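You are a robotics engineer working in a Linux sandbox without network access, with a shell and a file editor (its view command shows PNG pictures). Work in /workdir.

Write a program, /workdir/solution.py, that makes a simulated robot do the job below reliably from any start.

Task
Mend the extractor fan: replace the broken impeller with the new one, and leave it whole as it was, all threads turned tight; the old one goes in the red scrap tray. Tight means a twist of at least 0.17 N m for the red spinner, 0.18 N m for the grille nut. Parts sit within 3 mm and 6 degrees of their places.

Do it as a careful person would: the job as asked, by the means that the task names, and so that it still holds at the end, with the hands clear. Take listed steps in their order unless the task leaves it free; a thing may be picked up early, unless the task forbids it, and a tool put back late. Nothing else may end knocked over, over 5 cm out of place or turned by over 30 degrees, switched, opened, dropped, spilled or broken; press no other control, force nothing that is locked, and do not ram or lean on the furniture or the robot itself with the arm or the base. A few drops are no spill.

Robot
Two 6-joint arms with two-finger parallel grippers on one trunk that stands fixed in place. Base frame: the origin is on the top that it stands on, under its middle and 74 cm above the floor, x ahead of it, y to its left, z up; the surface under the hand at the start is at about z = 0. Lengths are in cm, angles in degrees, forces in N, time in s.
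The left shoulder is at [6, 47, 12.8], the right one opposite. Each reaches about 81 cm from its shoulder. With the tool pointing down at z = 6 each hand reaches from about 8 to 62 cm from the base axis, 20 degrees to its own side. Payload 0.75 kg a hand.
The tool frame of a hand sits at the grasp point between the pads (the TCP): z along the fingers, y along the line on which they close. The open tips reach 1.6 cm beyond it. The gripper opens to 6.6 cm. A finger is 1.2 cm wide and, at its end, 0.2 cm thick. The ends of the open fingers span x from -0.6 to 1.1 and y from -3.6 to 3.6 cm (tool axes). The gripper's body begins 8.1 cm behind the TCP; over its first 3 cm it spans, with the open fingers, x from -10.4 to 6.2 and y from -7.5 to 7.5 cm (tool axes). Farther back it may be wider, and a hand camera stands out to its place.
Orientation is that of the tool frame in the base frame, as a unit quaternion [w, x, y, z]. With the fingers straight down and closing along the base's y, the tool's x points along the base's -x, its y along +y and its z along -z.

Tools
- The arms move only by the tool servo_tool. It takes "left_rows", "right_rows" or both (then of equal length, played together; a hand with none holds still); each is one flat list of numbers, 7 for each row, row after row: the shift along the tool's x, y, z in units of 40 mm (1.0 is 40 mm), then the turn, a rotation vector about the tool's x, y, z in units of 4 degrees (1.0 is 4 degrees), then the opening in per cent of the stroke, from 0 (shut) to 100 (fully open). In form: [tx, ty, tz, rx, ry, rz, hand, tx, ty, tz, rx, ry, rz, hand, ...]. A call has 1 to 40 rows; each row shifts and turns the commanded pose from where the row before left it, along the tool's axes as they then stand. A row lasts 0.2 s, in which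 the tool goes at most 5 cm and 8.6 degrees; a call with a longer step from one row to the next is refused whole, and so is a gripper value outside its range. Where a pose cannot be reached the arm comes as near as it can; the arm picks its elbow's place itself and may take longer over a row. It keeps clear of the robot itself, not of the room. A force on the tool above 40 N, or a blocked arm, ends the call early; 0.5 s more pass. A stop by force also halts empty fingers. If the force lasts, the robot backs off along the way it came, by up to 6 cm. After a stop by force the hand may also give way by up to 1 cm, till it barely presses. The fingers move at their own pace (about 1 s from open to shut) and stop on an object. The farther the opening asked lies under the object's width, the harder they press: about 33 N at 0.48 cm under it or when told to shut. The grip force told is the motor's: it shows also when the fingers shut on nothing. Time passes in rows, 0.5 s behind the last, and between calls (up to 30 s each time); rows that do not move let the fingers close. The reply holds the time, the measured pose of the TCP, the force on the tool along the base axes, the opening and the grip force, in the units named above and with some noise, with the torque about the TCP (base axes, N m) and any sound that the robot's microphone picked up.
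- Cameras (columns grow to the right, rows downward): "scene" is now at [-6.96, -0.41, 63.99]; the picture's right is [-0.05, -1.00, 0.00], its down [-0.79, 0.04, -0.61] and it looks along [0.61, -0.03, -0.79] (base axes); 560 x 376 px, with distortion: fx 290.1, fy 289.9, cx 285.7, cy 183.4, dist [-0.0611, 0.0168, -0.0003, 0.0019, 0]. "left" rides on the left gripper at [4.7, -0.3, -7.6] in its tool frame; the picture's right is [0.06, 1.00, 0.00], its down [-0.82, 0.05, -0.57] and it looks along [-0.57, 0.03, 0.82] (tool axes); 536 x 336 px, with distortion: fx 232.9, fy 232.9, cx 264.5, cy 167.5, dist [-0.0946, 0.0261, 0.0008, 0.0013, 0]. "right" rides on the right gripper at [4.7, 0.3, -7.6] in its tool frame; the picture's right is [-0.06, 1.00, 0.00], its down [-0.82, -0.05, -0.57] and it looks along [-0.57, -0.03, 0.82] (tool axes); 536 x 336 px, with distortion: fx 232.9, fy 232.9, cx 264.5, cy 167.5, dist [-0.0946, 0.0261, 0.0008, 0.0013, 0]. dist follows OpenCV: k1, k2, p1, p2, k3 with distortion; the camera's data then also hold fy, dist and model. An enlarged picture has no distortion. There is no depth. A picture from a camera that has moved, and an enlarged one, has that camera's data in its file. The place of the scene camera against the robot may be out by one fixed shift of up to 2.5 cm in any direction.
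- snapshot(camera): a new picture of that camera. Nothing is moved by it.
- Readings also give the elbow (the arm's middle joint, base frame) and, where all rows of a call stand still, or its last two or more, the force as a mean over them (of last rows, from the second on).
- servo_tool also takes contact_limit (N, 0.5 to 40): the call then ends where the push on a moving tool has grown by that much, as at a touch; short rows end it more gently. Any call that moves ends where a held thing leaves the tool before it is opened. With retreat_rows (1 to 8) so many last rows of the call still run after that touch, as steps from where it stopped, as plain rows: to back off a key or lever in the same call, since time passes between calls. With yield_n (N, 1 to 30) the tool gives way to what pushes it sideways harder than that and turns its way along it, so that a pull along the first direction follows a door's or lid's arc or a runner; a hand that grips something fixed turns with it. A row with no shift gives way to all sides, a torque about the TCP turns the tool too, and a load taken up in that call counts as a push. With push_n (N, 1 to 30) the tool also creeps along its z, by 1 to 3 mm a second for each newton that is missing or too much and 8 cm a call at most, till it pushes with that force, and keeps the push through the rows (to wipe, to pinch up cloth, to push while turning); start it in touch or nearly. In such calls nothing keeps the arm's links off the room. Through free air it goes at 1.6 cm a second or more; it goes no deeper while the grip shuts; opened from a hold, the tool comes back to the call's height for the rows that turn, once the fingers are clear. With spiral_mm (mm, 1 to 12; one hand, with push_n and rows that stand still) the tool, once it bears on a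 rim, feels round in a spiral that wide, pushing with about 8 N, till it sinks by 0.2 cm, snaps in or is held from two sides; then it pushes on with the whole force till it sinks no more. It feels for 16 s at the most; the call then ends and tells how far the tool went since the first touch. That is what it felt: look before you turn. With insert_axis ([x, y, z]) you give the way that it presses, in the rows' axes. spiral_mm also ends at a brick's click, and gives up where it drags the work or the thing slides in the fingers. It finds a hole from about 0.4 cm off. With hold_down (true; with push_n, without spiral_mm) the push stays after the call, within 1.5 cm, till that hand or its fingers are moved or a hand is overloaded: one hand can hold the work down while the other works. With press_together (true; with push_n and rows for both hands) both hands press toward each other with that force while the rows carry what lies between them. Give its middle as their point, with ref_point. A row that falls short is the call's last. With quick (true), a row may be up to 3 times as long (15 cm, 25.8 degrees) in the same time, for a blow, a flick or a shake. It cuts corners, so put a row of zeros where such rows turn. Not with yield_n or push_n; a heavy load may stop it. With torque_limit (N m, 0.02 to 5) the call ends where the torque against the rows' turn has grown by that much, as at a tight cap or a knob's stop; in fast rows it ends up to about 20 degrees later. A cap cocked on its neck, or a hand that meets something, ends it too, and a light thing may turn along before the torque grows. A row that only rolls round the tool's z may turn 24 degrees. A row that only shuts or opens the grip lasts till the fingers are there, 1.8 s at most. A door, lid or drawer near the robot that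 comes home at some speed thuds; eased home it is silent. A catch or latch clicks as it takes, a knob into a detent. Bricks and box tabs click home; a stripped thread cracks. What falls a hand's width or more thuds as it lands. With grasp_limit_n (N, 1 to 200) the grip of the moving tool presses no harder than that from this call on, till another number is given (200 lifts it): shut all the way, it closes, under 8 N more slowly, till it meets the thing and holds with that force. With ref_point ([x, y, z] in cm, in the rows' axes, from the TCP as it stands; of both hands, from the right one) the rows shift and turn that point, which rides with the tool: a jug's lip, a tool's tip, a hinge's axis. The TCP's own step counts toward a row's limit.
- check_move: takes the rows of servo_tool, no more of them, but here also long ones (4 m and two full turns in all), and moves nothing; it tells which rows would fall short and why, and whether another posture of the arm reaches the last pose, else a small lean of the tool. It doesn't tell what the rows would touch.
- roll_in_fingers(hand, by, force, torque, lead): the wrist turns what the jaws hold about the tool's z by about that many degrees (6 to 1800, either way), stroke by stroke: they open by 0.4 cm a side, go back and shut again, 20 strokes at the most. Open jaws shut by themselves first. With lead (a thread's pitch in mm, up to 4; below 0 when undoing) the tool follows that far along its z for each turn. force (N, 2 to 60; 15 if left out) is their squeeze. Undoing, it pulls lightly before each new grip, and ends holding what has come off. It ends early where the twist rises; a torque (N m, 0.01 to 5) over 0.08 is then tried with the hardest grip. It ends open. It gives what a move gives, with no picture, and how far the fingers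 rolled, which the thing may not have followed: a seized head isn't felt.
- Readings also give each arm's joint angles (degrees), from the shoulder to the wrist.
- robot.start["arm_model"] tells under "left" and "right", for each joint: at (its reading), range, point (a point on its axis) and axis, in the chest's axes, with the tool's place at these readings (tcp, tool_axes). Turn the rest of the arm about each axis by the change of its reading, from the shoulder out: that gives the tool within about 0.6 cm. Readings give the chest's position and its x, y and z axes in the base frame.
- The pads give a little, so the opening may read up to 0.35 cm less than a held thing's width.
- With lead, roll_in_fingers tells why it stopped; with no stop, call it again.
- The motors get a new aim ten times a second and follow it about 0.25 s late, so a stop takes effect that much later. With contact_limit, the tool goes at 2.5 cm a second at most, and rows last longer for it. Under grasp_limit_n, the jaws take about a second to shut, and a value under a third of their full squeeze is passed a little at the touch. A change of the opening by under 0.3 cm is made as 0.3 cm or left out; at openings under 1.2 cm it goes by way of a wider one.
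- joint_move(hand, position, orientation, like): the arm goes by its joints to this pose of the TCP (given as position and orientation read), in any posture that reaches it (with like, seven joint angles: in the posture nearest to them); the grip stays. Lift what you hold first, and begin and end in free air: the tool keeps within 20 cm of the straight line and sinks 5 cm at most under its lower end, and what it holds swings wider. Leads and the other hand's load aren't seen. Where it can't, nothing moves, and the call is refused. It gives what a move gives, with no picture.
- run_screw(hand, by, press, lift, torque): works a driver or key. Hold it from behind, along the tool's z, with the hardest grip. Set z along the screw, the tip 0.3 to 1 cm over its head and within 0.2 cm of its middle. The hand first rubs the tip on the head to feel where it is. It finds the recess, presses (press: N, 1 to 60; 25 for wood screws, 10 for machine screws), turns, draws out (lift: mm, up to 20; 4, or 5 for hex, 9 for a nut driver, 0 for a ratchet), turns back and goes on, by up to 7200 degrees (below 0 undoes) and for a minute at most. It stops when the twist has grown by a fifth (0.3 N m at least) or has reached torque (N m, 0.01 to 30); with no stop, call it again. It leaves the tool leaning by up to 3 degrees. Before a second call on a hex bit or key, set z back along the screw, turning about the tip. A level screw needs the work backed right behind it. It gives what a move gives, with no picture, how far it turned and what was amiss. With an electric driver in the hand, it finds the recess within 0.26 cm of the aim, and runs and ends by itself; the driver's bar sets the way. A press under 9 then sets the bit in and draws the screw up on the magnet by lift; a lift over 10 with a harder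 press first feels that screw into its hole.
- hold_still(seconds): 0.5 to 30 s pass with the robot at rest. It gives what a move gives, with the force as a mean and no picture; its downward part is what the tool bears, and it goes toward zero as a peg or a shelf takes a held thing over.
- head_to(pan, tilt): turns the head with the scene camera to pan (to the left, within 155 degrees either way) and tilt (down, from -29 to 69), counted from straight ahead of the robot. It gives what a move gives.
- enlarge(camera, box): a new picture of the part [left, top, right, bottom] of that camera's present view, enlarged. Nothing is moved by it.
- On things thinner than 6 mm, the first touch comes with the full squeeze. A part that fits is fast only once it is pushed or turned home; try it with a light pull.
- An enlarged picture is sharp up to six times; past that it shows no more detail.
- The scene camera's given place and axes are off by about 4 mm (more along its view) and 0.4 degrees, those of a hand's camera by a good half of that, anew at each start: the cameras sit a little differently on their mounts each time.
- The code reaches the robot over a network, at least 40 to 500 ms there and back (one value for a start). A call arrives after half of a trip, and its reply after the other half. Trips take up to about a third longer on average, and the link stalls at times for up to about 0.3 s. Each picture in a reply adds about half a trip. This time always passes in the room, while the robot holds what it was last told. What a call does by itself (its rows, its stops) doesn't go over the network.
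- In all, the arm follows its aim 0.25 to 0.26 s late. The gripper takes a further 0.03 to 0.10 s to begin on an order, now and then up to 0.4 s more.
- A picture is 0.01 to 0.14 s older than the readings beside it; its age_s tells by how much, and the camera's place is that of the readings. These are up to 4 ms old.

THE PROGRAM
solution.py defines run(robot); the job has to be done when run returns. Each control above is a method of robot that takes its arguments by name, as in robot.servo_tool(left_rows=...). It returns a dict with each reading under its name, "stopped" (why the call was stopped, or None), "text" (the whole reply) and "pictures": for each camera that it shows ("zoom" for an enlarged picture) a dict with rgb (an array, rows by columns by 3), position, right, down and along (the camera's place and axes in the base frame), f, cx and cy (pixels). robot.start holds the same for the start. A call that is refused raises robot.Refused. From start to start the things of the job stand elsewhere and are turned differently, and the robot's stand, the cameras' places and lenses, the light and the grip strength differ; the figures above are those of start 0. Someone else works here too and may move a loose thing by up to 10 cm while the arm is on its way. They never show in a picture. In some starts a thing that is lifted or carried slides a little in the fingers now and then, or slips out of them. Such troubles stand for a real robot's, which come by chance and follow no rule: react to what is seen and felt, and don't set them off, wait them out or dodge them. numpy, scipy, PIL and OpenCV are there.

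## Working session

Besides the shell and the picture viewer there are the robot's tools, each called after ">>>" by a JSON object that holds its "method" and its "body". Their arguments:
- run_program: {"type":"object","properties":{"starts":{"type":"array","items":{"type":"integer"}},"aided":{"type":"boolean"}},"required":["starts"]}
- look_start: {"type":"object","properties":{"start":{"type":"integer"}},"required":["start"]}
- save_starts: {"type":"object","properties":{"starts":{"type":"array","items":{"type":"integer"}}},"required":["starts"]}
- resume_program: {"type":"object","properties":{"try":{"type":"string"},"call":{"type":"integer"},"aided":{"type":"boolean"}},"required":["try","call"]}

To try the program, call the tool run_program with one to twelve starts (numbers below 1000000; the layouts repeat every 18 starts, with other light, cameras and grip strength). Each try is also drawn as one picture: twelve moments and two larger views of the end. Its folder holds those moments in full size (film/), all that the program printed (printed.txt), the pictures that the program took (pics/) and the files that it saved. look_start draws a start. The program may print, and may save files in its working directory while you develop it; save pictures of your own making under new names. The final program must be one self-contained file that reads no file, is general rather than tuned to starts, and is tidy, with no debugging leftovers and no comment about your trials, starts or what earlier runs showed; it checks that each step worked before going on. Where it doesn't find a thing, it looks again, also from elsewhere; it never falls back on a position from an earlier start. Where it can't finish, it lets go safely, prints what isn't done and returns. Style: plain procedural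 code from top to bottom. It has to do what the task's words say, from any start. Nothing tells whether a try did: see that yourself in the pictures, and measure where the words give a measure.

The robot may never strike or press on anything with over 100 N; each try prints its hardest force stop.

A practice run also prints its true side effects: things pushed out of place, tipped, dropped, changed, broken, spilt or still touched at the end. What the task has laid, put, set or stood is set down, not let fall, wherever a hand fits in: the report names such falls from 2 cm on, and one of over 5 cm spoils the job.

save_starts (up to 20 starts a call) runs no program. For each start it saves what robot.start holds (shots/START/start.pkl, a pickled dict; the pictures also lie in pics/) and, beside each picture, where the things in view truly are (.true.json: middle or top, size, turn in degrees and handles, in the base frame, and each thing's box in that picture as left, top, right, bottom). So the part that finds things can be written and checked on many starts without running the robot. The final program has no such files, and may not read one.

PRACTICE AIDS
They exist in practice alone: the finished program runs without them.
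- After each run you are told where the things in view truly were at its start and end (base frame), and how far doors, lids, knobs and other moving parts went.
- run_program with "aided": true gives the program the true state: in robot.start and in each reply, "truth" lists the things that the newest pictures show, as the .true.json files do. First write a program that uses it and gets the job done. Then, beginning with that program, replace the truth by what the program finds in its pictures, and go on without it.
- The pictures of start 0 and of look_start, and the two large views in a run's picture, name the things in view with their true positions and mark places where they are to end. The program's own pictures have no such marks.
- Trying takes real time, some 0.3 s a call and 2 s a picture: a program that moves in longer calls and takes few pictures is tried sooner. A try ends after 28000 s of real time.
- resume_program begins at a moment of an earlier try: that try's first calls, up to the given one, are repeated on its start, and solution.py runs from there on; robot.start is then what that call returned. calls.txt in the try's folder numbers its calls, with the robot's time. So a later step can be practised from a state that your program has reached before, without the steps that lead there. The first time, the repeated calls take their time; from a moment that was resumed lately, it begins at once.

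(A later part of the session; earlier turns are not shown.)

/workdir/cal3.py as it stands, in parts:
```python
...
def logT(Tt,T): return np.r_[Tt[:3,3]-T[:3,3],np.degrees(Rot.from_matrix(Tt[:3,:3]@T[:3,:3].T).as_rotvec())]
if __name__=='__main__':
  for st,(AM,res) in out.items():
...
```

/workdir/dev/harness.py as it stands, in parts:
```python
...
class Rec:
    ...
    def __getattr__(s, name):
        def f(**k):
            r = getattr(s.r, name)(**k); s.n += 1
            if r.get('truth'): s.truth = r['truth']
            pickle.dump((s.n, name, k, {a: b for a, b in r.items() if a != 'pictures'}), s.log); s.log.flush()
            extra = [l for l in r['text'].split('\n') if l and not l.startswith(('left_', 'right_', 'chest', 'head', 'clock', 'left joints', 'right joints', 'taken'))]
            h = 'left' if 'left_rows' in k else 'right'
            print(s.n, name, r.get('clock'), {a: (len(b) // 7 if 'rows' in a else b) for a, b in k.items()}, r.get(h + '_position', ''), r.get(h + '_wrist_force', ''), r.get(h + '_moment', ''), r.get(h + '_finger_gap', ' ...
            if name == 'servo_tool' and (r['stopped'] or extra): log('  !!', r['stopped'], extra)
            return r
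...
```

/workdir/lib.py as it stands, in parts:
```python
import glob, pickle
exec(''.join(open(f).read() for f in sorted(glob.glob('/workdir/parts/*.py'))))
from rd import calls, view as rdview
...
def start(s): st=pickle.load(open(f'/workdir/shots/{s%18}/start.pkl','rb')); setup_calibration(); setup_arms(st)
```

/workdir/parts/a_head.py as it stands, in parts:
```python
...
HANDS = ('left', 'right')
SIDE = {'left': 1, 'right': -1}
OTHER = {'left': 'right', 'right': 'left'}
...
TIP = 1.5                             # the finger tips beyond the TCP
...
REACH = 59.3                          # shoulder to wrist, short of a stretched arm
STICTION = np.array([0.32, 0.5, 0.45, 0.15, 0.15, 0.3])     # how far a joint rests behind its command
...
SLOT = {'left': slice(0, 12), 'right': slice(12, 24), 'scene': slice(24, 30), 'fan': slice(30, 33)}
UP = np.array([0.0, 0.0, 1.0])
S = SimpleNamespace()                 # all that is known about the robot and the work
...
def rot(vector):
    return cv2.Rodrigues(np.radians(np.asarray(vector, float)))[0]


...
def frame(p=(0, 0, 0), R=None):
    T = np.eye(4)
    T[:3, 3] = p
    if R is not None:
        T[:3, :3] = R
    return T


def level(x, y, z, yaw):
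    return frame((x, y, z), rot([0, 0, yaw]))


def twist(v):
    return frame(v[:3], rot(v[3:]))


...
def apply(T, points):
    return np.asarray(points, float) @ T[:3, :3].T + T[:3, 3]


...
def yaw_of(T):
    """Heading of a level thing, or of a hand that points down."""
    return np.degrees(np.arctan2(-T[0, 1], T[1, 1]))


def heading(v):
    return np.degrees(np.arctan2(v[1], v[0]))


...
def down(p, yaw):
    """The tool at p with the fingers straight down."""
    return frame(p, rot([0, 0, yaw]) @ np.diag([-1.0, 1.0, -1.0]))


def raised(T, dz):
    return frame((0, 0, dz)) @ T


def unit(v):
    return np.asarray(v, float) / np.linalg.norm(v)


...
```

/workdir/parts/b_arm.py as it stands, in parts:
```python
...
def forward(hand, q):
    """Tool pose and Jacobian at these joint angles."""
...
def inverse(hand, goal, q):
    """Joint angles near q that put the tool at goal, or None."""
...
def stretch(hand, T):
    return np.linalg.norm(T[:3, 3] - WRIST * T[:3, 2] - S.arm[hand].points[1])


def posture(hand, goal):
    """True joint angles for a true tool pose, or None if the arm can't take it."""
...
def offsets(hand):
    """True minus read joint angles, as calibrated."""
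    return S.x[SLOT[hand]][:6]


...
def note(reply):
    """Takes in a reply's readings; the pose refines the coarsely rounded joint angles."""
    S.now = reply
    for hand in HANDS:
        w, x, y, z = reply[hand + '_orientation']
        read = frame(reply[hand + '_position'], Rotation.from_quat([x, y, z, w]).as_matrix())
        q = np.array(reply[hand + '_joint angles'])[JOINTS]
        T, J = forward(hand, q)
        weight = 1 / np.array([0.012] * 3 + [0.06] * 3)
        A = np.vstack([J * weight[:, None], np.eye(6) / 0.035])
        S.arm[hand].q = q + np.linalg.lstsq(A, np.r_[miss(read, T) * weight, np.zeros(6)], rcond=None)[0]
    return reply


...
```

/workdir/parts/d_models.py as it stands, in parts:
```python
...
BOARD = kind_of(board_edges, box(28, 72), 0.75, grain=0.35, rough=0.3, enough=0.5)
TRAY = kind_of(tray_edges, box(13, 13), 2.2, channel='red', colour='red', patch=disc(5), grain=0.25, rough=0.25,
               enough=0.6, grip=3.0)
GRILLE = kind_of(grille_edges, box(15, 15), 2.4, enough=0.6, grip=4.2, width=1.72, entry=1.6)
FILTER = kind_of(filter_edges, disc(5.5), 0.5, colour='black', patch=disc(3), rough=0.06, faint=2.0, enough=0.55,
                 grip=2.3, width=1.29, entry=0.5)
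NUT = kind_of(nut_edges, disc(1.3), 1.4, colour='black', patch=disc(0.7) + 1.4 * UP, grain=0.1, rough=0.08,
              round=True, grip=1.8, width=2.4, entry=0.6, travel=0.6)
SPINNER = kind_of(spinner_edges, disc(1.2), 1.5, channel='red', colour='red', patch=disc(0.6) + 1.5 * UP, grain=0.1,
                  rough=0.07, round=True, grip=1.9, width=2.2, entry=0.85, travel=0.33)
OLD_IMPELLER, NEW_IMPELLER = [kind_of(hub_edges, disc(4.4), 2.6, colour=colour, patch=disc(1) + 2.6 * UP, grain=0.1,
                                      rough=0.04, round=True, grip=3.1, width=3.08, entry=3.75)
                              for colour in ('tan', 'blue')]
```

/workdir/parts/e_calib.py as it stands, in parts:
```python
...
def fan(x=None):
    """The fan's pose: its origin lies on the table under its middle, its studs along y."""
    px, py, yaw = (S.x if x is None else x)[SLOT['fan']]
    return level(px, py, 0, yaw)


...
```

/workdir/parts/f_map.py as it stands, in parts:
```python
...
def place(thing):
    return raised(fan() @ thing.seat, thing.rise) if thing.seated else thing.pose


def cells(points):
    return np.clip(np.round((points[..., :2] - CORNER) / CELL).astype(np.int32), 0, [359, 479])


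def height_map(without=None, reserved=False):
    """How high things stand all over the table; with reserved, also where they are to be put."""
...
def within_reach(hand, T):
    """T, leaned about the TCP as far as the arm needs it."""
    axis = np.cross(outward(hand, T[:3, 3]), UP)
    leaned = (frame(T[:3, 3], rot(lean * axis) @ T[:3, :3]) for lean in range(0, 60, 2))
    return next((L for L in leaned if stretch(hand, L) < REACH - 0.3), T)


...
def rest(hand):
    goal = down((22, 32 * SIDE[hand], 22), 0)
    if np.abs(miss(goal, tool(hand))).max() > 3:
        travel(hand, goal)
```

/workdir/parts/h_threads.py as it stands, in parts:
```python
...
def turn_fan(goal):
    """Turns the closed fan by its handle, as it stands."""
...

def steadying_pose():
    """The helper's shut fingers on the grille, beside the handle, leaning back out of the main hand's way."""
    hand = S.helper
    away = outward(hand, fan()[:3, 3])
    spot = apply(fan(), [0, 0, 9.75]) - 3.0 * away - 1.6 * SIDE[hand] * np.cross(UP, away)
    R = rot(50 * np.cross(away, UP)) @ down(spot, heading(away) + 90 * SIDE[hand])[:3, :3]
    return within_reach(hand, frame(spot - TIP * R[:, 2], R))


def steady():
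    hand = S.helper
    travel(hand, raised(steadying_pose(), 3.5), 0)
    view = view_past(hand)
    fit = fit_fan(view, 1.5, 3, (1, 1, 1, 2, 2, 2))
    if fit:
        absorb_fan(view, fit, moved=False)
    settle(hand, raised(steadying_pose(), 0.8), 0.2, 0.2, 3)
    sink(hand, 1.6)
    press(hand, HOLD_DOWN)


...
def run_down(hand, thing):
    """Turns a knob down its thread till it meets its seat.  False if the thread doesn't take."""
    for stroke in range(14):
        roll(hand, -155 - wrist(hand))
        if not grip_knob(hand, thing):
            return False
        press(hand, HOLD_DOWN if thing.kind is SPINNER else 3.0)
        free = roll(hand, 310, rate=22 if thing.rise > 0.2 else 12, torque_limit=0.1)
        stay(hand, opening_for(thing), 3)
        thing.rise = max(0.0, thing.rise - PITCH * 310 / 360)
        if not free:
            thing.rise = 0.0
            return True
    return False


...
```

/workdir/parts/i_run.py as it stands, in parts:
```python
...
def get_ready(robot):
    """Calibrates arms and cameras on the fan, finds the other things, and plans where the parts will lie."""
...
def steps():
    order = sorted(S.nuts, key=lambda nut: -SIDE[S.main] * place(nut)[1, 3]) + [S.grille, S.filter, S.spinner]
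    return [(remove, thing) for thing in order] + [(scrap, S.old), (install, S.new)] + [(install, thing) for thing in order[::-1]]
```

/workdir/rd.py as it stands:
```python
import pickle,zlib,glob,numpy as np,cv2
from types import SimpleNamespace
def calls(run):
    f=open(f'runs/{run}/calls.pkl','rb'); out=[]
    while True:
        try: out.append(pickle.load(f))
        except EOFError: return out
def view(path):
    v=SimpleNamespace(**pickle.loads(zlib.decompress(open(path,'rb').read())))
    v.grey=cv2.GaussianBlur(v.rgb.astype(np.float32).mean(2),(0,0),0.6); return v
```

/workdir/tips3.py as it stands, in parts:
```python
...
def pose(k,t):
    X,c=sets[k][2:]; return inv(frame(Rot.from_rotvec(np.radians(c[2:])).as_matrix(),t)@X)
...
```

>>> {"method": "run_program", "body": {"starts": [0,14,5,7], "aided": true}}

```text
start 0: the program ran to its end; ended at 507 s after 276 calls; force stops 0; side effects: none; picture: runs/019_start0/film.png
truly, at the start (base frame, cm): extractor fan housing middle [35.6, 2.5, 5.8], turned -100.0 degrees; new impeller middle [28.0, -17.9, 2.0], turned -90.0 degrees; dust filter middle [35.6, 2.5, 8.2], turned -100.0 degrees; fan grille middle [35.6, 2.5, 9.2], turned -100.0 degrees; grille nut middle [36.7, 8.8, 10.3], turned -100.0 degrees; grille nut middle [34.5, -3.8, 10.3], turned -100.0 degrees; red scrap tray top [38.5, -28.8, 1.1], turned -90.0 degrees; red scrap tray middle [38.5, -28.8, 1.8], turned -90.0 degrees; grey work board middle [32.5, -1.8, 0.8], turned -90.0 degrees; leaflet middle [57.5, 7.5, 13.3], turned -90.0 degrees; orange t-shirt middle [38.3, 48.4, 3.8], its own corners (two of the hem, then the upper outer ends) [[32.3, 47.9, 0.5], [36.7, 48.2, 0.5], [41.5, 38.3, 0.5], [33.8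, 55.9, 0.7]], the middle of its top edge [47.1, 47.3, 0.5], 21% lying open; white laundry tray middle [38.0, 47.5, 2.3], turned -90.0 degrees
truly, at the end (base frame, cm): extractor fan housing middle [35.8, 2.7, 5.8], turned 92.0 degrees; new impeller middle [28.0, -17.9, 2.0], turned -90.0 degrees; dust filter middle [35.8, 2.7, 8.2], turned 92.0 degrees; fan grille middle [35.8, 2.7, 9.2], turned 92.0 degrees; grille nut middle [14.7, -4.2, 0.7], turned -155.0 degrees; grille nut middle [14.6, 3.9, 0.7], turned 24.0 degrees; red scrap tray top [38.5, -28.8, 1.1], turned -90.0 degrees; grey work board middle [32.5, -1.8, 0.8], turned -90.0 degrees; red scrap tray middle [38.5, -28.8, 1.8], turned -90.0 degrees; leaflet middle [57.5, 7.5, 13.3], turned -90.0 degrees
CK 00 34 t 61.5 real 57
CK 01 145 t 268.1 real 326
CK 02 276 t 507.3 real 598

start 14: the program ran to its end; ended at 133 s after 77 calls; force stops 0; side effects: vent grille is still touched; picture: runs/019_start14/film.png
truly, at the start (base frame, cm): extractor fan housing middle [22.5, 0.6, 5.8], turned -74.0 degrees; new impeller middle [21.5, -15.0, 2.0], turned -90.0 degrees; dust filter middle [22.5, 0.6, 8.2], turned -74.0 degrees; fan grille middle [22.5, 0.6, 9.2], turned -74.0 degrees; grille nut middle [20.7, 6.7, 10.3], turned -74.0 degrees; grille nut middle [24.3, -5.5, 10.3], turned -74.0 degrees; red scrap tray top [31.9, -26.0, 1.1], turned -90.0 degrees; red scrap tray middle [31.9, -26.0, 1.8], turned -90.0 degrees; grey work board middle [26.1, 1.1, 0.8], turned -90.0 degrees; leaflet middle [52.5, 12.5, 13.3], turned -90.0 degrees
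truly, at the end (base frame, cm): extractor fan housing middle [22.7, 0.7, 5.8], turned -89.0 degrees; new impeller middle [21.5, -15.0, 2.0], turned -90.0 degrees; dust filter middle [22.7, 0.7, 8.2], turned -89.0 degrees; fan grille middle [22.7, 0.7, 9.2], turned -89.0 degrees; grille nut middle [22.5, 7.1, 10.3], turned -89.0 degrees; grille nut middle [22.9, -5.7, 10.3], turned -89.0 degrees; grey work board middle [26.1, 1.1, 0.8], turned -90.0 degrees; red scrap tray middle [31.9, -26.0, 1.8], turned -90.0 degrees; leaflet middle [52.5, 12.5, 13.3], turned -90.0 degrees
CK 00 34 t 68.0 real 65
 "solution.py", line 1294, in unscrew
    loosen(hand, thing)
    ~~~~~~^^^^^^^^^^^^^
  File "solution.py", line 1269, in loosen
    steady()
    ~~~~~~^^
  File "solution.py", line 1228, in steady
    sink(hand, 1.6)
    ~~~~^^^^^^^^^^^
  File "solution.py", line 1518, in g
    r = f(*a, **k)
  File "solution.py", line 1054, in sink
    follow(hand, line(hand, raised(bottom, max(0, left - 0.6)), step=0.15), free=False, contact_limit=10)
                 ~~~~^^^^^^^^^^^^^^^^^^^^^^^^^^^^^^^^^^^^^^^^^^^^^^^^^^^^^
  File "solution.py", line 270, in line
    raise Trouble('the %s hand cannot reach %s' % (hand, np.round(goal[:3, 3])))
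<run_path>.Trouble: the right hand cannot reach [20. -3. 10.]

start 5: the program ran to its end; ended at 475 s after 251 calls; force stops 0; side effects: none; picture: runs/019_start5/film.png
truly, at the start (base frame, cm): extractor fan housing middle [29.9, 16.2, 5.8], turned -84.0 degrees; new impeller middle [31.0, -6.2, 2.0], turned -148.0 degrees; dust filter middle [29.9, 16.2, 8.2], turned -84.0 degrees; fan grille middle [29.9, 16.2, 9.2], turned -84.0 degrees; grille nut middle [29.2, 22.6, 10.3], turned -84.0 degrees; grille nut middle [30.5, 9.8, 10.3], turned -84.0 degrees; red scrap tray top [33.5, -23.8, 1.1], turned -90.0 degrees; grey work board middle [27.5, 3.2, 0.8], turned -90.0 degrees; leaflet middle [52.5, 12.5, 13.3], turned -90.0 degrees; red scrap tray middle [33.5, -23.8, 1.8], turned -90.0 degrees; orange t-shirt middle [33.3, 53.4, 3.8], its own corners (two of the hem, then the upper outer ends) [[27.4, 52.8, 0.5], [31.7, 53.2, 0.5], [36.5, 43.3, 0.5], [28.8, 60.9, 0.7]], the middle of its top edge [42.1, 52.3, 0.5], 21% lying open; white laundry tray middle [33.0, 52.5, 2.3], turned -90.0 degrees; purple towel middle [54.9, 48.8, 2.2], its own corners [[57.3, 59.2, 0.3], [50.3, 45.5, 0.3], [52.7, 34.6, 0.3], [63.5, 57.3, 0.3]], 23% lying open
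truly, at the end (base frame, cm): extractor fan housing middle [29.8, 16.5, 5.8], turned 92.0 degrees; new impeller middle [31.0, -6.3, 2.0], turned -148.0 degrees; dust filter middle [29.8, 16.4, 8.2], turned 92.0 degrees; fan grille middle [29.8, 16.4, 9.2], turned 92.0 degrees; grille nut middle [10.0, 28.4, 0.7], turned -150.0 degrees; grille nut middle [5.0, 28.1, 0.7], turned 10.0 degrees; red scrap tray top [33.5, -23.9, 1.1], turned -90.0 degrees; red scrap tray middle [33.5, -23.9, 1.8], turned -90.0 degrees; grey work board middle [27.5, 3.1, 0.8], turned -90.0 degrees; white laundry tray middle [33.0, 52.5, 2.3], turned -90.0 degrees; orange t-shirt middle [33.3, 53.4, 3.8], its own corners (two of the hem, then the upper outer ends) [[27.4, 52.8, 0.5], [31.7, 53.2, 0.5], [36.5, 43.3, 0.5], [28.8, 60.9, 0.7]], the middle of its top edge [42.1, 52.3, 0.5], 21% lying open
CK 00 34 t 63.6 real 59
CK 01 141 t 264.0 real 320
CK 02 251 t 475.0 real 565

start 7: the program ran to its end; ended at 443 s after 238 calls; force stops 0; side effects: none; picture: runs/019_start7/film.png
truly, at the start (base frame, cm): extractor fan housing middle [26.4, 9.6, 5.8], turned -116.0 degrees; new impeller middle [34.4, -10.3, 2.0], turned 156.0 degrees; dust filter middle [26.4, 9.6, 8.2], turned -116.0 degrees; fan grille middle [26.4, 9.6, 9.2], turned -116.0 degrees; grille nut middle [29.2, 15.4, 10.3], turned -116.0 degrees; grille nut middle [23.5, 3.9, 10.3], turned -116.0 degrees; red scrap tray top [33.5, -23.8, 1.1], turned -90.0 degrees; grey work board middle [27.5, 3.2, 0.8], turned -90.0 degrees; leaflet middle [52.5, 12.5, 13.3], turned -90.0 degrees; red scrap tray middle [33.5, -23.8, 1.8], turned -90.0 degrees; orange t-shirt middle [33.3, 53.4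, 3.8], its own corners (two of the hem, then the upper outer ends) [[27.4, 52.8, 0.5], [31.7, 53.2, 0.5], [36.5, 43.3, 0.5], [28.8, 60.9, 0.7]], the middle of its top edge [42.1, 52.3, 0.5], 21% lying open; white laundry tray middle [33.0, 52.5, 2.3], turned -90.0 degrees
truly, at the end (base frame, cm): extractor fan housing middle [26.9, 10.3, 5.8], turned 91.0 degrees; new impeller middle [34.5, -10.3, 2.0], turned 156.0 degrees; dust filter middle [26.9, 10.3, 8.2], turned 91.0 degrees; fan grille middle [27.0, 10.3, 9.2], turned 91.0 degrees; grille nut middle [9.8, 30.1, 0.7], turned -172.0 degrees; grille nut middle [6.2, 27.2, 0.7], turned 64.0 degrees; red scrap tray top [33.5, -23.8, 1.1], turned -90.0 degrees; red scrap tray middle [33.5, -23.8, 1.8], turned -90.0 degrees; grey work board middle [27.5, 3.2, 0.8], turned -90.0 degrees; white laundry tray middle [33.0, 52.5, 2.3], turned -90.0 degrees; orange t-shirt middle [33.3, 53.4, 3.8], its own corners (two of the hem, then the upper outer ends) [[27.4, 52.8, 0.5], [31.7, 53.2, 0.5], [36.5, 43.3, 0.5], [28.8, 60.9, 0.7]], the middle of its top edge [42.1, 52.3, 0.5], 21% lying open
CK 00 34 t 66.0 real 62
CK 01 137 t 251.8 real 314
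CK 02 238 t 443.2 real 537
```

```bash
cd /workdir && sed -n '/=====/,$p' runs/019_start7/log.txt | cut -c1-230 | head -120; tail -32 runs/019_start14/log.txt | head -12 | cut -c1-200
```

```text
34 ===== 0 remove grille nut
36 fit_fan ('left', 36, ([1.0, 0.74], [-0.01, -0.05, -0.02, -0.08, 0.04, -0.06], [27.43, 9.32, -26.55]), 'T[hous [26.4, 9.6] z0.7 y-116.0 t0]')
38 fit_fan ('left', 38, ([1.0, 0.73], [-0.01, 0.01, -0.03, 0.05, 0.01, 0.05], [27.43, 9.35, -26.48]), 'T[hous [26.4, 9.6] z0.7 y-116.0 t0]')
40 fit_fan ('left', 40, ([0.98, 0.35], [0.06, 0.07, -0.04, 0.0, -0.22, 0.15], [27.5, 9.41, -26.35]), 'T[hous [26.4, 9.6] z0.7 y-116.0 t0]')
41 settle (True, [-0.04, -0.02, 0.11, -0.12, -0.09, -0.05])
45 sink ([2.09, 0.05], [27.49, 9.46, 11.45, -26.35, 0.12], [0.8, -0.7, 1.9])
45 settle (True, [-0.05, -0.03, -0.05, -0.12, -0.0, -0.03])
45 reach_round ('left', 'grille', True, 'T[gril [26.4, 9.6] z7.2 y-116.0 t0]')
46 shut (True, 1.72)
51 fit_fan ('left', 51, ([0.98, 0.35], [0.05, -0.07, -0.06, 0.1, -0.11, -0.95], [27.46, 9.23, -1.76]), 'T[hous [26.4, 9.5] z0.7 y-92.0 t0]')
51 free_spot ('grille nut', [10.5, 29.75, 0.0, -0.0, 0.0])
53 fit_fan ('left', 53, ([1.0, 0.82], [-0.06, -0.04, -0.01, -0.24, 0.06, -0.25], [27.36, 9.19, -2.05]), 'T[hous [26.4, 9.5] z0.7 y-92.0 t0]')
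55 fit_fan ('left', 55, ([0.98, 0.52], [0.05, 0.05, 0.01, -0.02, -0.23, 0.24], [27.42, 9.29, -1.76]), 'T[hous [26.4, 9.5] z0.7 y-92.0 t0]')
57 settle (True, [0.1, -0.02, 0.06, 0.07, -0.38, 0.15])
60 sink ([2.14, 0.08], [27.57, 15.65, 11.48, -25.44, 0.33], [0.9, -0.6, 1.7])
60 settle (True, [-0.01, 0.04, -0.08, 0.16, -0.29, -0.02])
60 reach_round ('left', 'grille nut', True, 'T[gril [26.6, 15.9] z9.6 y-92.0 t0]')
63 fit_fan ('right', 63, ([1.0, 0.35], [0.14, -0.03, -0.03, -0.02, -0.19, -0.44], [27.51, 9.26, -2.21]), 'T[hous [26.4, 9.5] z0.7 y-92.0 t0]')
64 settle (True, [-0.08, 0.03, 0.02, 0.33, 0.17, -0.07])
67 sink ([1.6, 0.76], [24.48, 6.23, 10.66, -19.42, 50.88], [0.2, 1.9, 6.4])
68 press (True, [24.49, 6.24, 10.66, -19.03, 50.93], [1.2, 1.9, 11.7])
69 fit_fan ('left', 69, ([0.93, 0.29], [-0.03, 0.03, -0.0, 0.11, 0.06, -0.02], [27.22, 9.31, -2.19]), 'T[hous [26.4, 9.5] z0.7 y-92.0 t0]')
69 measure_rise (-0.01, 0.0, 'T[gril [26.6, 15.9] z9.6 y-92.0 t0]')
70 settle (True, [0.02, 0.03, 0.1, -0.04, -0.09, -0.3])
71 shut (True, 2.34)
78 fit_fan ('left', 78, ([0.96, 0.33], [0.0, -0.02, -0.04, 0.15, -0.26, 0.1], [27.23, 9.27, -2.11]), 'T[hous [26.4, 9.5] z0.7 y-92.0 t0]')
78 measure_rise (0.0, 0.0, 'T[gril [26.6, 15.9] z9.6 y-5.0 t0]')
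81 settle (True, [0.03, 0.03, 0.02, -0.03, -0.05, 0.02])
82 shut (True, 2.3)
86 fit_fan ('left', 86, ([0.96, 0.34], [0.04, 0.02, -0.0, 0.06, -0.17, -0.15], [27.24, 9.27, -2.21]), 'T[hous [26.4, 9.5] z0.7 y-92.0 t0]')
86 measure_rise (0.12, 0.09, 'T[gril [26.6, 15.9] z9.7 y-57.0 t0]')
87 settle (True, [-0.01, 0.04, 0.06, 0.04, -0.01, 0.16])
88 shut (True, 2.3)
92 fit_fan ('left', 92, ([0.96, 0.33], [0.03, 0.03, -0.04, 0.08, -0.16, -0.2], [27.24, 9.29, -2.39]), 'T[hous [26.4, 9.5] z0.7 y-92.0 t0]')
92 measure_rise (0.17, 0.17, 'T[gril [26.6, 15.9] z9.8 y-107.0 t0]')
95 settle (True, [-0.06, 0.02, 0.04, 0.17, 0.03, -0.03])
96 shut (True, 2.38)
100 fit_fan ('left', 100, ([0.97, 0.34], [-0.0, 0.02, -0.04, 0.05, -0.06, -0.09], [27.21, 9.29, -2.45]), 'T[hous [26.4, 9.5] z0.7 y-92.0 t0]')
100 measure_rise (0.24, 0.26, 'T[gril [26.6, 15.9] z9.9 y-156.0 t0]')
102 settle (True, [0.02, 0.05, 0.05, 0.01, 0.02, -0.04])
103 shut (True, 2.42)
107 fit_fan ('left', 107, ([0.97, 0.35], [0.02, 0.02, -0.0, 0.06, -0.05, 0.01], [27.22, 9.29, -2.43]), 'T[hous [26.4, 9.5] z0.7 y-92.0 t0]')
107 measure_rise (0.37, 0.34, 'T[gril [26.6, 15.9] z10.0 y154.0 t0]')
110 settle (True, [0.04, -0.02, 0.04, -0.16, -0.1, -0.2])
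111 shut (True, 2.46)
115 fit_fan ('left', 115, ([0.97, 0.34], [0.0, 0.01, -0.02, 0.08, -0.08, -0.03], [27.21, 9.3, -2.44]), 'T[hous [26.4, 9.5] z0.7 y-92.0 t0]')
115 measure_rise (None, 0.43, 'T[gril [26.6, 15.9] z10.1 y104.0 t0]')
116 settle (True, [-0.0, 0.04, 0.05, -0.1, 0.08, -0.09])
117 shut (True, 2.5)
121 fit_fan ('left', 121, ([0.97, 0.35], [0.04, 0.01, -0.01, 0.08, -0.1, -0.04], [27.23, 9.3, -2.46]), 'T[hous [26.4, 9.5] z0.7 y-92.0 t0]')
121 measure_rise (0.54, 0.52, 'T[gril [26.6, 15.9] z10.1 y53.0 t0]')
122 settle (True, [0.02, 0.06, 0.04, -0.01, 0.07, 0.07])
123 shut (True, 2.46)
126 fit_fan ('left', 126, ([1.0, 0.38], [0.04, -0.04, -0.01, -0.04, -0.24, 0.21], [27.25, 9.24, -2.24]), 'T[hous [26.4, 9.5] z0.7 y-92.0 t0]')
126 comes_off ('left', 'grille nut', True, 'T[gril [26.7, 15.7] z11.3 y3.0 t0]')
126 unscrew ('left', 'grille nut', True, 'T[gril [26.7, 15.7] z11.3 y3.0 t0]')
127 take ('left', 'grille nut', True, 'T[gril [26.7, 15.7] z13.6 y3.0 t0]')
127 free_spot ('grille nut', [10.5, 29.75, 0.0, -0.0, 0.0])
130 check_hold (np.True_, [0.1, 0.06, -1.73, -0.04, -0.0, -0.0], 2.46, 'T[gril [9.6, 30.3] z2.4 y-172.0 t0]', [10.51, 29.98, 2.33, -75.05, 0.52])
134   !! stopped in row 3 (left hand): the force on the tool changed by as much as was asked; the commanded pose now lies on the row's line, as far along as the tool got ["stopped in row 3 (left hand): the force on the tool change
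134 sink ([2.59, 1.36], [10.58, 29.81, 1.7, -74.72, 0.28], [-0.7, 0.3, 1.7])
137 set_down ('left', 'grille nut', True, 'T[gril [9.8, 30.1] z0.0 y-172.0 t0]')
137 CK 01 251.8
137 ===== 1 remove grille nut
139 fit_fan ('left', 139, ([0.99, 0.81], [0.08, -0.07, 0.02, -0.27, 0.07, -0.27], [27.29, 9.22, -2.72]), 'T[hous [26.4, 9.5] z0.7 y-92.0 t0]')
141 fit_fan ('left', 141, ([1.0, 0.8], [-0.04, -0.02, -0.02, -0.26, 0.09, -0.05], [27.26, 9.24, -2.72]), 'T[hous [26.4, 9.5] z0.7 y-92.0 t0]')
143 fit_fan ('left', 143, ([0.97, 0.34], [0.07, 0.05, -0.02, 0.12, -0.12, 0.2], [27.35, 9.33, -2.46]), 'T[hous [26.4, 9.5] z0.7 y-92.0 t0]')
144 settle (True, [-0.0, 0.06, 0.25, -0.26, -0.01, -0.33])
147 sink ([1.95, 0.19], [27.39, 9.13, 11.59, -2.16, 0.31], [2.2, -4.3, 0.6])
150 settle (True, [-0.03, -0.04, 0.06, -0.44, 0.02, -0.16])
150 reach_round ('left', 'grille', True, 'T[gril [26.4, 9.5] z7.2 y-92.0 t0]')
151 shut (True, 1.72)
156 fit_fan ('left', 156, ([0.96, 0.34], [0.1, 0.03, -0.03, -0.01, -0.05, 1.0], [27.93, 9.94, -178.21]), 'T[hous [27.0, 10.2] z0.7 y92.0 t0]')
156 free_spot ('grille nut', [7.0, 26.75, 0.0, -0.0, 0.0])
158 fit_fan ('left', 158, ([1.0, 0.81], [-0.02, -0.01, -0.01, -0.1, 0.18, -0.21], [27.88, 9.94, -178.42]), 'T[hous [27.0, 10.2] z0.7 y92.0 t0]')
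160 fit_fan ('left', 160, ([0.93, 0.52], [-0.04, 0.06, 0.02, -0.01, -0.02, 0.28], [27.89, 10.01, -178.12]), 'T[hous [27.0, 10.2] z0.7 y92.0 t0]')
161 settle (True, [-0.0, 0.06, 0.04, 0.04, -0.19, 0.06])
164 sink ([2.16, -0.19], [27.59, 16.36, 11.21, -24.84, 0.19], [2.0, -1.4, 4.5])
166 settle (True, [0.02, 0.06, -0.05, 0.44, 0.37, -0.01])
166 reach_round ('left', 'grille nut', True, 'T[gril [26.8, 16.6] z9.6 y92.0 t0]')
169 fit_fan ('right', 169, ([1.0, 0.34], [0.02, -0.05, -0.04, 0.05, 0.05, -0.13], [27.89, 9.96, -178.24]), 'T[hous [27.0, 10.2] z0.7 y92.0 t0]')
170 settle (True, [0.14, -0.04, -0.16, -0.21, 0.09, -0.31])
173 sink ([1.6, 0.61], [24.88, 6.99, 10.69, -20.64, 51.02], [0.1, -0.2, 4.4])
174 press (True, [24.88, 7.01, 10.66, -20.87, 51.07], [1.1, 0.9, 11.8])
175 fit_fan ('left', 175, ([0.98, 0.27], [0.0, -0.01, -0.01, 0.03, -0.01, -0.06], [27.87, 10.0, -178.25]), 'T[hous [27.0, 10.2] z0.7 y92.0 t0]')
175 measure_rise (-0.02, 0.0, 'T[gril [26.8, 16.6] z9.6 y92.0 t0]')
179 settle (False, [0.02, -0.04, -0.04, -0.01, 0.02, -0.01])
180 shut (True, 2.42)
187 fit_fan ('left', 187, ([0.96, 0.33], [-0.02, -0.0, -0.01, 0.04, -0.04, 0.29], [27.85, 9.99, -177.97]), 'T[hous [27.0, 10.2] z0.7 y92.0 t0]')
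187 measure_rise (0.03, 0.0, 'T[gril [26.8, 16.6] z9.6 y-178.0 t0]')
190 settle (True, [-0.04, 0.01, 0.04, -0.07, 0.2, -0.02])
191 shut (True, 2.38)
195 fit_fan ('left', 195, ([0.96, 0.32], [-0.02, 0.04, 0.02, 0.02, -0.08, -0.2], [27.83, 10.02, -178.16]), 'T[hous [27.0, 10.2] z0.7 y92.0 t0]')
195 measure_rise (0.15, 0.09, 'T[gril [26.8, 16.6] z9.7 y131.0 t0]')
195 settle (True, [-0.07, 0.01, 0.03, -0.02, 0.09, 0.0])
196 shut (True, 2.3)
200 fit_fan ('left', 200, ([0.96, 0.33], [0.02, 0.04, -0.02, 0.05, -0.03, -0.28], [27.82, 10.06, -178.43]), 'T[hous [27.0, 10.3] z0.7 y92.0 t0]')
200 measure_rise (0.19, 0.17, 'T[gril [26.8, 16.7] z9.8 y79.0 t0]')
201 settle (True, [-0.01, -0.05, 0.06, -0.23, 0.04, 0.28])
202 shut (True, 2.3)
206 fit_fan ('left', 206, ([0.96, 0.33], [-0.02, -0.0, -0.0, 0.02, -0.04, -0.36], [27.8, 10.04, -178.77]), 'T[hous [27.0, 10.3] z0.7 y92.0 t0]')
206 measure_rise (0.27, 0.26, 'T[gril [26.8, 16.7] z9.9 y30.0 t0]')
206 settle (True, [-0.03, 0.03, 0.05, 0.04, 0.1, 0.0])
207 shut (True, 2.38)
211 fit_fan ('left', 211, ([0.96, 0.33], [0.0, 0.05, 0.0, -0.0, -0.04, -0.14], [27.8, 10.09, -178.91]), 'T[hous [27.0, 10.3] z0.7 y91.0 t0]')
211 measure_rise (0.37, 0.34, 'T[gril [26.8, 16.7] z10.0 y-20.0 t0]')
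211 settle (True, [-0.02, 0.03, 0.05, -0.01, 0.22, 0.0])
212 shut (True, 2.42)
216 fit_fan ('left', 216, ([0.96, 0.33], [0.01, -0.0, 0.0, -0.01, -0.05, -0.01], [27.79, 10.09, -178.91]), 'T[hous [27.0, 10.3] z0.7 y91.0 t0]')
216 measure_rise (0.45, 0.43, 'T[gril [26.8, 16.7] z10.1 y-68.0 t0]')
216 settle (True, [-0.02, 0.06, 0.14, 0.04, 0.16, 0.0])
217 shut (True, 2.46)
221 fit_fan ('left', 221, ([0.96, 0.33], [0.0, 0.0, -0.0, 0.02, -0.03, -0.1], [27.79, 10.1, -179.01]), 'T[hous [27.0, 10.3] z0.7 y91.0 t0]')
221 measure_rise (None, 0.52, 'T[gril [26.8, 16.7] z10.1 y-118.0 t0]')
223 settle (True, [0.01, -0.02, -0.07, -0.17, -0.11, 0.06])
224 shut (True, 2.5)
227 fit_fan ('left', 227, ([0.98, 0.38], [-0.0, -0.02, 0.0, -0.0, -0.2, -0.25], [27.78, 10.07, -179.26]), 'T[hous [26.9, 10.3] z0.7 y91.0 t0]')
227 comes_off ('left', 'grille nut', True, 'T[gril [26.9, 16.7] z11.3 y-170.0 t0]')
227 unscrew ('left', 'grille nut', True, 'T[gril [26.9, 16.7] z11.3 y-170.0 t0]')
228 take ('left', 'grille nut', True, 'T[gril [26.9, 16.7] z13.3 y-170.0 t0]')
    ~~~~~~~~~~~~~~~^^^^^^^
  File "solution.py", line 1400, in remove
    carry(thing, lambda: free_spot(thing, [S.main]))
    ~~~~~^^^^^^^^^^^^^^^^^^^^^^^^^^^^^^^^^^^^^^^^^^^
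  File "solution.py", line 1173, in carry
    if not take(hand, thing):
           ~~~~^^^^^^^^^^^^^
  File "solution.py", line 1518, in g
    r = f(*a, **k)
  File "solution.py", line 1101, in take
    if not (unscrew(hand, thing) if thing.seated and thing.kind.travel else shut(hand, thing)):
            ~~~~~~~^^^^^^^^^^^^^
```

View /workdir/runs/019_start14/film.png

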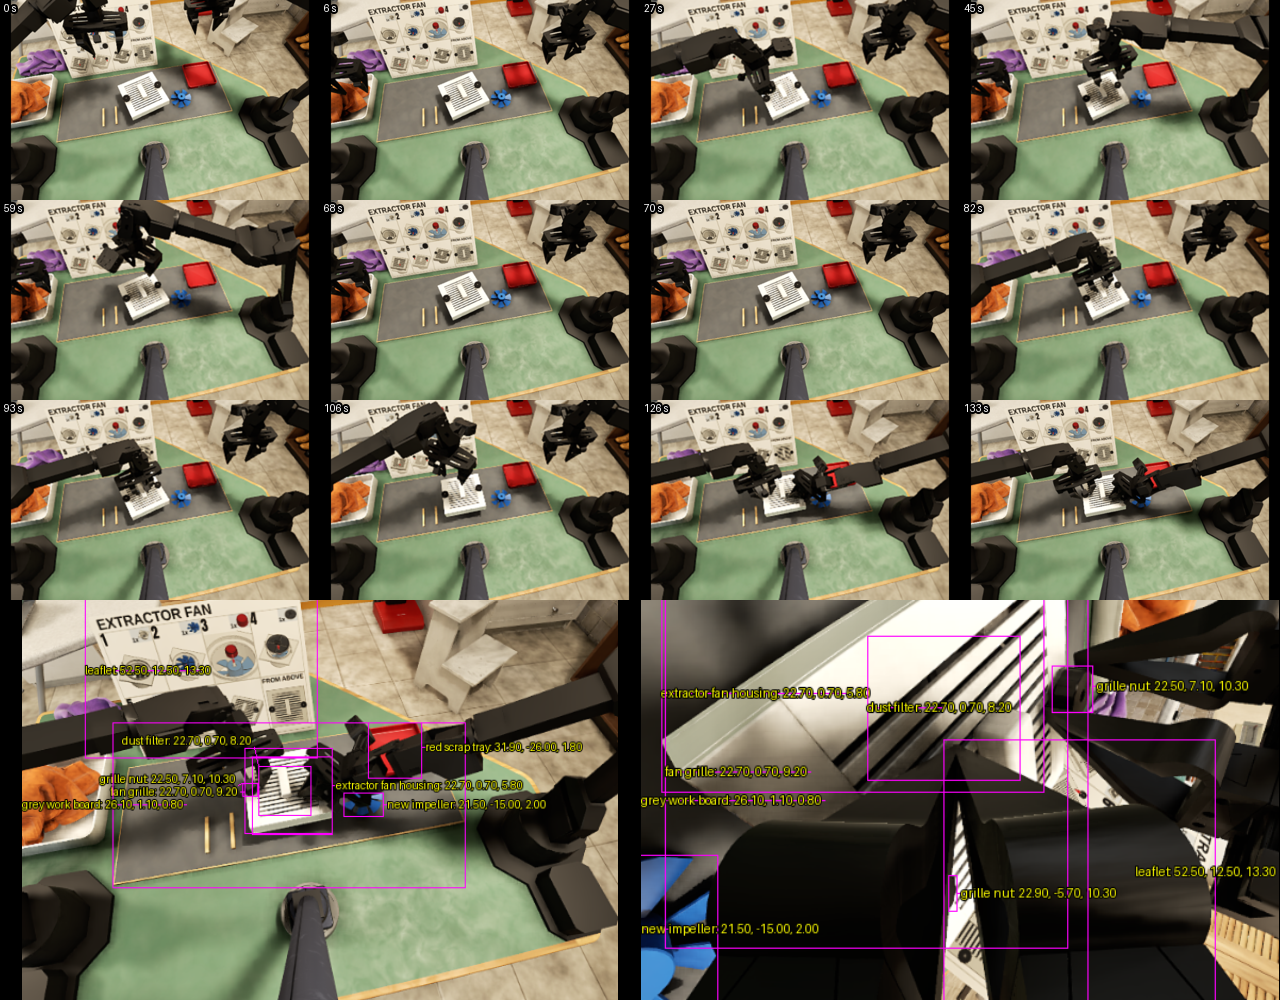

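```bash
cd /workdir && cat >> lib.py <<'E'
def CK(run,k):
    vars(S).update(pickle.load(open(f'/workdir/runs/{run}/ck_{k:02d}.pkl','rb')))
    for t in S.parts + [S.tray]:
        t.kind = {'grille nut': NUT, 'grille': GRILLE, 'filter': FILTER, 'spinner': SPINNER, 'broken impeller': OLD_IMPELLER, 'new impeller': NEW_IMPELLER, 'scrap tray': TRAY}[t.name]
E
cat > tmp/r.py <<'E'
import sys; sys.path.insert(0,'/workdir')
from lib import *
CK('019_start14',0)
print(S.arm['right'].limits, offsets('right'))
S.x[32]=0
for dz in (3.5,0.8,0,-0.8,-1.5):
    T=raised(steadying_pose(),dz); lim=S.arm['right'].limits.copy(); S.arm['right'].limits=lim*2+[-50,50]; q=posture('right',T); S.arm['right'].limits=lim
    print(dz,stretch('right',T),q-offsets('right'))
E
python3 tmp/r.py; grep -n "right_rows" runs/019_start14/mycalls.txt | tail -5 | cut -c1-250; sed -n '/=====/,$p' runs/019_start14/log.txt | grep -v "^ " | tail -8 | cut -c1-200
```

```text
[[-175.  175.]
 [-104.   70.]
 [   2.  178.]
 [-175.  175.]
 [-105.  126.]
 [-175.  175.]] [ 0.96 -0.03 -0.24 -1.16 -0.13 -3.63]
3.5 34.093486836921734 [ 73.42  -0.83 122.95 -14.21   8.64 110.69]
0.8 33.05447327087134 [ 73.42   2.28 125.32 -38.45   3.69 135.04]
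0 32.78301861393382 [ 73.42   3.3  125.93 -62.93   2.67 159.56]
-0.8 32.52897809136208 [  73.42    4.35  126.51 -102.01    2.5  -161.33]
-1.5 32.32130115909243 [  73.42    5.31  126.97 -129.49    3.17 -133.83]
70:70 servo_tool 125.9 {'right_rows': 2} [20.39, -3.11, 11.39] [-0.8, 0.3, 1.8] [-0.12, -0.03, -0.03] 0.0   follow
71:71 servo_tool 127.0 {'right_rows': 2} [20.28, -3.1, 11.16] [-1.0, -3.6, 0.2] [0.09, -0.01, 0.06] 0.0   follow
72:72 servo_tool 128.1 {'right_rows': 2} [20.3, -3.09, 11.18] [-0.6, -1.6, -0.1] [0.0, 0.03, 0.03] 0.0   follow
73:73 servo_tool 130.0 {'right_rows': 5, 'contact_limit': 10} [20.5, -3.08, 10.78] [-1.3, -0.3, 0.2] [-0.03, -0.01, -0.01] 0.0   follow
74:74 servo_tool 131.9 {'right_rows': 6, 'contact_limit': 10} [20.38, -3.02, 10.49] [0.6, -0.3, 3.5] [-0.02, -0.04, -0.06] 0.0   follow
65 sink ([2.25, -0.03], [22.04, 7.3, 11.37, -37.92, 0.2], [0.1, -0.8, 2.2])
66 settle (True, [0.01, 0.03, 0.09, 0.18, 0.03, -0.09])
66 reach_round ('left', 'grille nut', True, 'T[gril [22.5, 7.1] z9.6 y-89.0 t0]')
69 fit_fan ('right', 69, ([1.0, 0.34], [0.1, -0.08, 0.03, 0.26, 0.21, -0.08], [22.39, 0.78, 1.45]), 'T[hous [22.7, 0.7] z0.7 y-89.0 t0]')
72 settle (False, [-0.1, 0.06, 0.11, 0.41, 0.01, 0.24])
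74 Traceback (most recent call last):
<run_path>.Trouble: the right hand cannot reach [20. -3. 10.]
```

```bash
cd /workdir && python3 - <<'E'
p='parts/h_threads.py'; s=open(p).read()
a=s.index("def steadying_pose():"); b=s.index("def steady():")
s=s[:a]+'''def steadying_pose():
    """The helper's shut fingers on the grille, leaning back past the other nut and out of the main hand's way.
    They come from the nearer side of that nut, unless the wrist would be nearly straight there."""
    hand, options = S.helper, []
    for side in (-1, 1):
        spot = fan()[:3, 3] + [2.5 * side, 2.3 * SIDE[hand], 9.75]
        away = unit([-0.36 * side, -SIDE[hand], 0])
        R = rot(50 * np.cross(away, UP)) @ down(spot, heading(away) + 90 * SIDE[hand])[:3, :3]
        options.append(within_reach(hand, frame(spot - TIP * R[:, 2], R)))
    q = posture(hand, options[0])
    return options[int(q is None or q[4] < 20)]


'''+s[b:]
open(p,'w').write(s)
E
cat tmp/plan.py; cat > mock.py <<'E'
"""offline kinematic mock: python3 mock.py 0 1 2 ..."""
import sys, json, traceback, glob, pickle
exec(''.join(open(f).read() for f in sorted(glob.glob('/workdir/parts/*.py'))))
np.set_printoptions(suppress=True, linewidth=200, precision=1)
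NS = SimpleNamespace
class Refused(Exception): pass
def stack():
    f = sys._getframe(3); out = []
    while f and f.f_code.co_name not in ('one', 'run'): out.append(f.f_code.co_name); f = f.f_back
    return '<'.join(o for o in out if o not in ('follow', 'move', 'play'))
HULL = np.vstack([np.mgrid[x0:x1:5j, -y:y:7j, z0:z1:3j].reshape(3, -1).T for x0, x1, y, z0, z1 in ((-3, 3, 7.5, -11, -8), (-10.4, -3, 2.3, -13, -8), (3, 6.2, 2.3, -10, -6.8), (-3.5, 3.5, 3.5, -22, -11))])
class Mock:
    Refused = Refused
    def __init__(s, st): s.start = st; s.t = 0; s.n = 0; s.worst = {}; s.tq = 0; s.wound = 0
    def init(s):
        s.q = {h: S.arm[h].q.copy() for h in HANDS}; s.c = {h: S.arm[h].q.copy() for h in HANDS}; s.g = {h: 6.6 for h in HANDS}
    def low(s, key, v):
        if v < s.worst.get(key, (99,))[0]: s.worst[key] = (round(float(v), 1), stack())
    def reply(s, stopped=None):
        r = dict(stopped=stopped, text='', clock=s.t)
        for h in HANDS:
            T = forward(h, s.q[h])[0]; x, y, z, w = Rotation.from_matrix(T[:3, :3]).as_quat()
            r.update({h + '_position': T[:3, 3], h + '_orientation': [w, x, y, z], h + '_joint angles': np.insert(s.q[h], 2, 0), h + '_finger_gap': s.g[h], h + '_moment': [0, 0, s.tq], h + '_wrist_force': [0, 0, 0]})
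        return r
    def head_to(s, **k): return s.reply()
    def servo_tool(s, **k):
        if not hasattr(s, 'q'): s.init()
        h = 'left' if 'left_rows' in k else 'right'; rows = np.reshape(k[h + '_rows'], (-1, 7)); s.n += 1; s.t += 0.9
        T = forward(h, s.c[h])[0]; hm = height_map() if hasattr(S, 'parts') else None
        for r in rows:
            s.t += 0.2
            if np.linalg.norm(r[:3]) * 4 > 5 or np.linalg.norm(r[3:6]) * 4 > (24 if np.abs(r[:5]).max() < 1e-4 else 8.6): raise Refused('step')
            T = T @ twist(4 * r[:6]); q = inverse(h, T, s.c[h])
            if q is None or np.any(q < S.arm[h].limits[:, 0]) or np.any(q > S.arm[h].limits[:, 1]): print('   OUT OF REACH', h, T[:3, 3], q, stack()); return s.reply('reach')
            s.c[h] = q; s.q[h] = np.clip(s.q[h], q - STICTION, q + STICTION)
            U = forward(h, s.q[h] + offsets(h))[0]; s.low('j5', abs(q[4]))
            want = r[6] * 6.6 / 100
            near = [t for t in getattr(S, 'parts', []) if t is S.arm[h].held or np.linalg.norm(apply(place(t), t.kind.grip * UP) - U[:3, 3]) < 0.9]
            gripping = near and want < near[0].kind.width
            s.g[h] = near[0].kind.width if gripping else want
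            s.tq = s.tq + 0.01 * abs(r[5]) * 4 if gripping else 0
            P = apply(U, HULL); s.low('pole', np.linalg.norm(P[:, :2], axis=1).min() - 2.5)
            O = apply(forward(OTHER[h], s.q[OTHER[h]] + offsets(OTHER[h]))[0], HULL); s.low('hands', np.linalg.norm(P[:, None] - O[None], axis=2).min())
            if hm is not None:
                s.low('body', (P[:, 2] - hm[tuple(cells(P).T)]).min())
                t = S.arm[h].held
                if t is not None and 'sink' not in stack() and 'take' not in stack() and 'settle' not in stack():
                    B = apply(U @ t.grasp, t.kind.outline); s.low('held', (B[:, 2] - hm[tuple(cells(B).T)]).min())
            if 'torque_limit' in k:
                s.wound += abs(r[5]) * 4
                if s.wound > near[0].kind.travel * 3600: s.wound = 0; s.c[h] = s.q[h].copy(); return s.reply('torque')
        return s.reply()
def one(n):
    st = pickle.load(open(f'/workdir/shots/{n}/start.pkl', 'rb')); vars(S).clear()
    T = json.load(open(glob.glob(f'/workdir/shots/{n}/pics/*scene.true.json')[0])); T = T if isinstance(T, list) else T.get('things', T.get('truth'))
    def g(name, z):
        o = [o for o in T if name in o['name'] and 'centre' in o][0]; return level(*o['centre'][:2], z, o['yaw'] + 90)
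    G = globals(); rng = np.random.default_rng(n + int(SEED))
    def dummy(camera, *a): return NS(camera=camera, pose=np.eye(4), hidden=None)
    def absorb_(view, fit, moved=True):
        if fit.pose[0, 3] and not S.x[30]:
            S.x[30:] = *fit.pose[:2, 3], yaw_of(fit.pose)
            for h in HANDS: S.x[SLOT[h]][:6] = rng.normal(size=6) * [1.2, .5, .5, 2, 2, 2]
    perfect = lambda pose: NS(pose=pose, share=1.0, seen=1.0)
    G.update(look=dummy, view_past=dummy, closer=lambda v, *a: v, absorb_fan=absorb_, absorb_fingers=lambda *a: 0, fit_fan=lambda *a, **k: perfect(fan()),
             survey=lambda *a: (None, perfect(g('housing', 0))), surveyed=lambda k, z, y: g({id(BOARD): 'board', id(TRAY): 'scrap', id(NEW_IMPELLER): 'new imp'}[id(k)], z),
             spy=lambda *a: True, refine=lambda v, k, pose, *a: perfect(pose), search=lambda v, k, mid, reach, yaws=(0,), *a, **kw: perfect(level(*mid, yaws[len(yaws) // 2])))
    exec(open('/workdir/mock_more.py').read(), G)
    m = Mock(st)
    try:
        get_ready(m)
        for step, thing in steps(): step(thing)
        turn_fan(S.home); [rest(h) for h in HANDS]; res = 'ok'
    except Exception: res = traceback.format_exc()[-900:]
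    return '%d %s calls %d t %d %s' % (n, res, m.n, m.t, ' '.join('%s=%s%s' % (k, v[0], '(%s)' % v[1] if v[0] < {'j5': 12, 'pole': 2, 'hands': 2.5, 'body': 0.7, 'held': 0.5}[k] else '') for k, v in m.worst.items()))
import os
SEED = os.environ.get('SEED', 0)
if __name__ == '__main__':
    from multiprocessing import Pool
    for r in Pool(os.cpu_count()).imap(one, [int(a) for a in sys.argv[1:]] or range(18)): print(r)
E
touch mock_more.py; nproc; time OMP_NUM_THREADS=1 python3 mock.py 7 14
```

```text
import sys,json,time; sys.path.insert(0,'/workdir')
from lib import *
ims=[]
for s in range(18):
    st=pickle.load(open(f'shots/{s}/start.pkl','rb')); setup_calibration(); setup_arms(st)
    T=json.load(open(glob.glob(f'/workdir/shots/{s}/pics/*scene.true.json')[0])); T=T if isinstance(T,list) else T.get('things',T.get('truth'))
    g=lambda n:[o for o in T if n in o['name'] and 'centre' in o][0]
    P=lambda n,z,d=90:level(*g(n)['centre'][:2],z,wrap(g(n)['yaw']+d,180))
    S.nuts = [part('grille nut', NUT, level(0, y, 9.6, 0)) for y in (6.4, -6.4)]
    S.grille = part('grille', GRILLE, level(0, 0, 7.2, 0)); S.filter = part('filter', FILTER, level(0, 0, 7.2, 90))
    S.spinner = part('spinner', SPINNER, level(0, 0, 5.5, 0)); S.old = part('broken impeller', OLD_IMPELLER, level(0, 0, 2.9, 0))
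    S.x[30:33]=*g('housing')['centre'][:2],0
    S.board=P('board',0); S.tray=part('tray',TRAY,None,P('scrap',.7)); S.new=part('new',NEW_IMPELLER,S.old.seat,P('new imp',.7))
    S.parts = [S.old, S.new, S.grille, S.filter, *S.nuts, S.spinner]; S.main,S.helper='left','right'
    t=time.time(); S.grille.seated=S.filter.seated=False; S.grille.pose=S.filter.pose=level(-30,0,0,0)
    R=tool_for('right',S.old,place(S.old)) is not None
    info=[R,[tool_for(h,S.new,S.new.pose) is not None for h in HANDS],tool_for('right',S.old,raised(S.tray.pose,.4)) is not None, tool_for('left',S.old,place(S.old)) is not None]
    for th in ([] if R else [S.old])+S.parts[2:]:
        try: th.spot=free_spot(th,HANDS if th is S.old else ['left'])
        except Trouble as e: info.append(str(e))
        if th is S.grille or th is S.filter: th.seated=th.spot is not None
    print(s,info,[None if th.spot is None else np.round(th.spot[:3,3]).tolist() for th in S.parts],round(time.time()-t,1))
    H=height_map(reserved=True); im=cv2.applyColorMap((np.clip(np.sqrt(H/12),0,1)*255).astype(np.uint8),cv2.COLORMAP_VIRIDIS)[::-1,::-1,::-1][60:340,50:430].copy()
    cv2.putText(im,str(s),(5,20),0,.7,(255,0,0),2); ims.append(im)
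show(ims,4)
2
7 Traceback (most recent call last):
  File "/workdir/mock.py", line 72, in one
    for step, thing in steps(): step(thing)
                                ~~~~^^^^^^^
  File "<string>", line 1421, in install
  File "<string>", line 1182, in carry
Trouble: the spinner could not be brought to its place
 calls 335 t 819 j5=40.5 pole=5.0 hands=3.6 body=1.5 held=-0.6(set_down<carry<scrap)
14 Traceback (most recent call last):
  File "/workdir/mock.py", line 72, in one
    for step, thing in steps(): step(thing)
                                ~~~~^^^^^^^
  File "<string>", line 1421, in install
  File "<string>", line 1182, in carry
Trouble: the spinner could not be brought to its place
 calls 298 t 735 pole=3.1 hands=3.6 j5=40.2 body=-0.4(sink<set_down<carry<remove) held=-0.6(set_down<carry<scrap)
real	0m32.642s
user	0m48.581s
sys	0m11.886s
```

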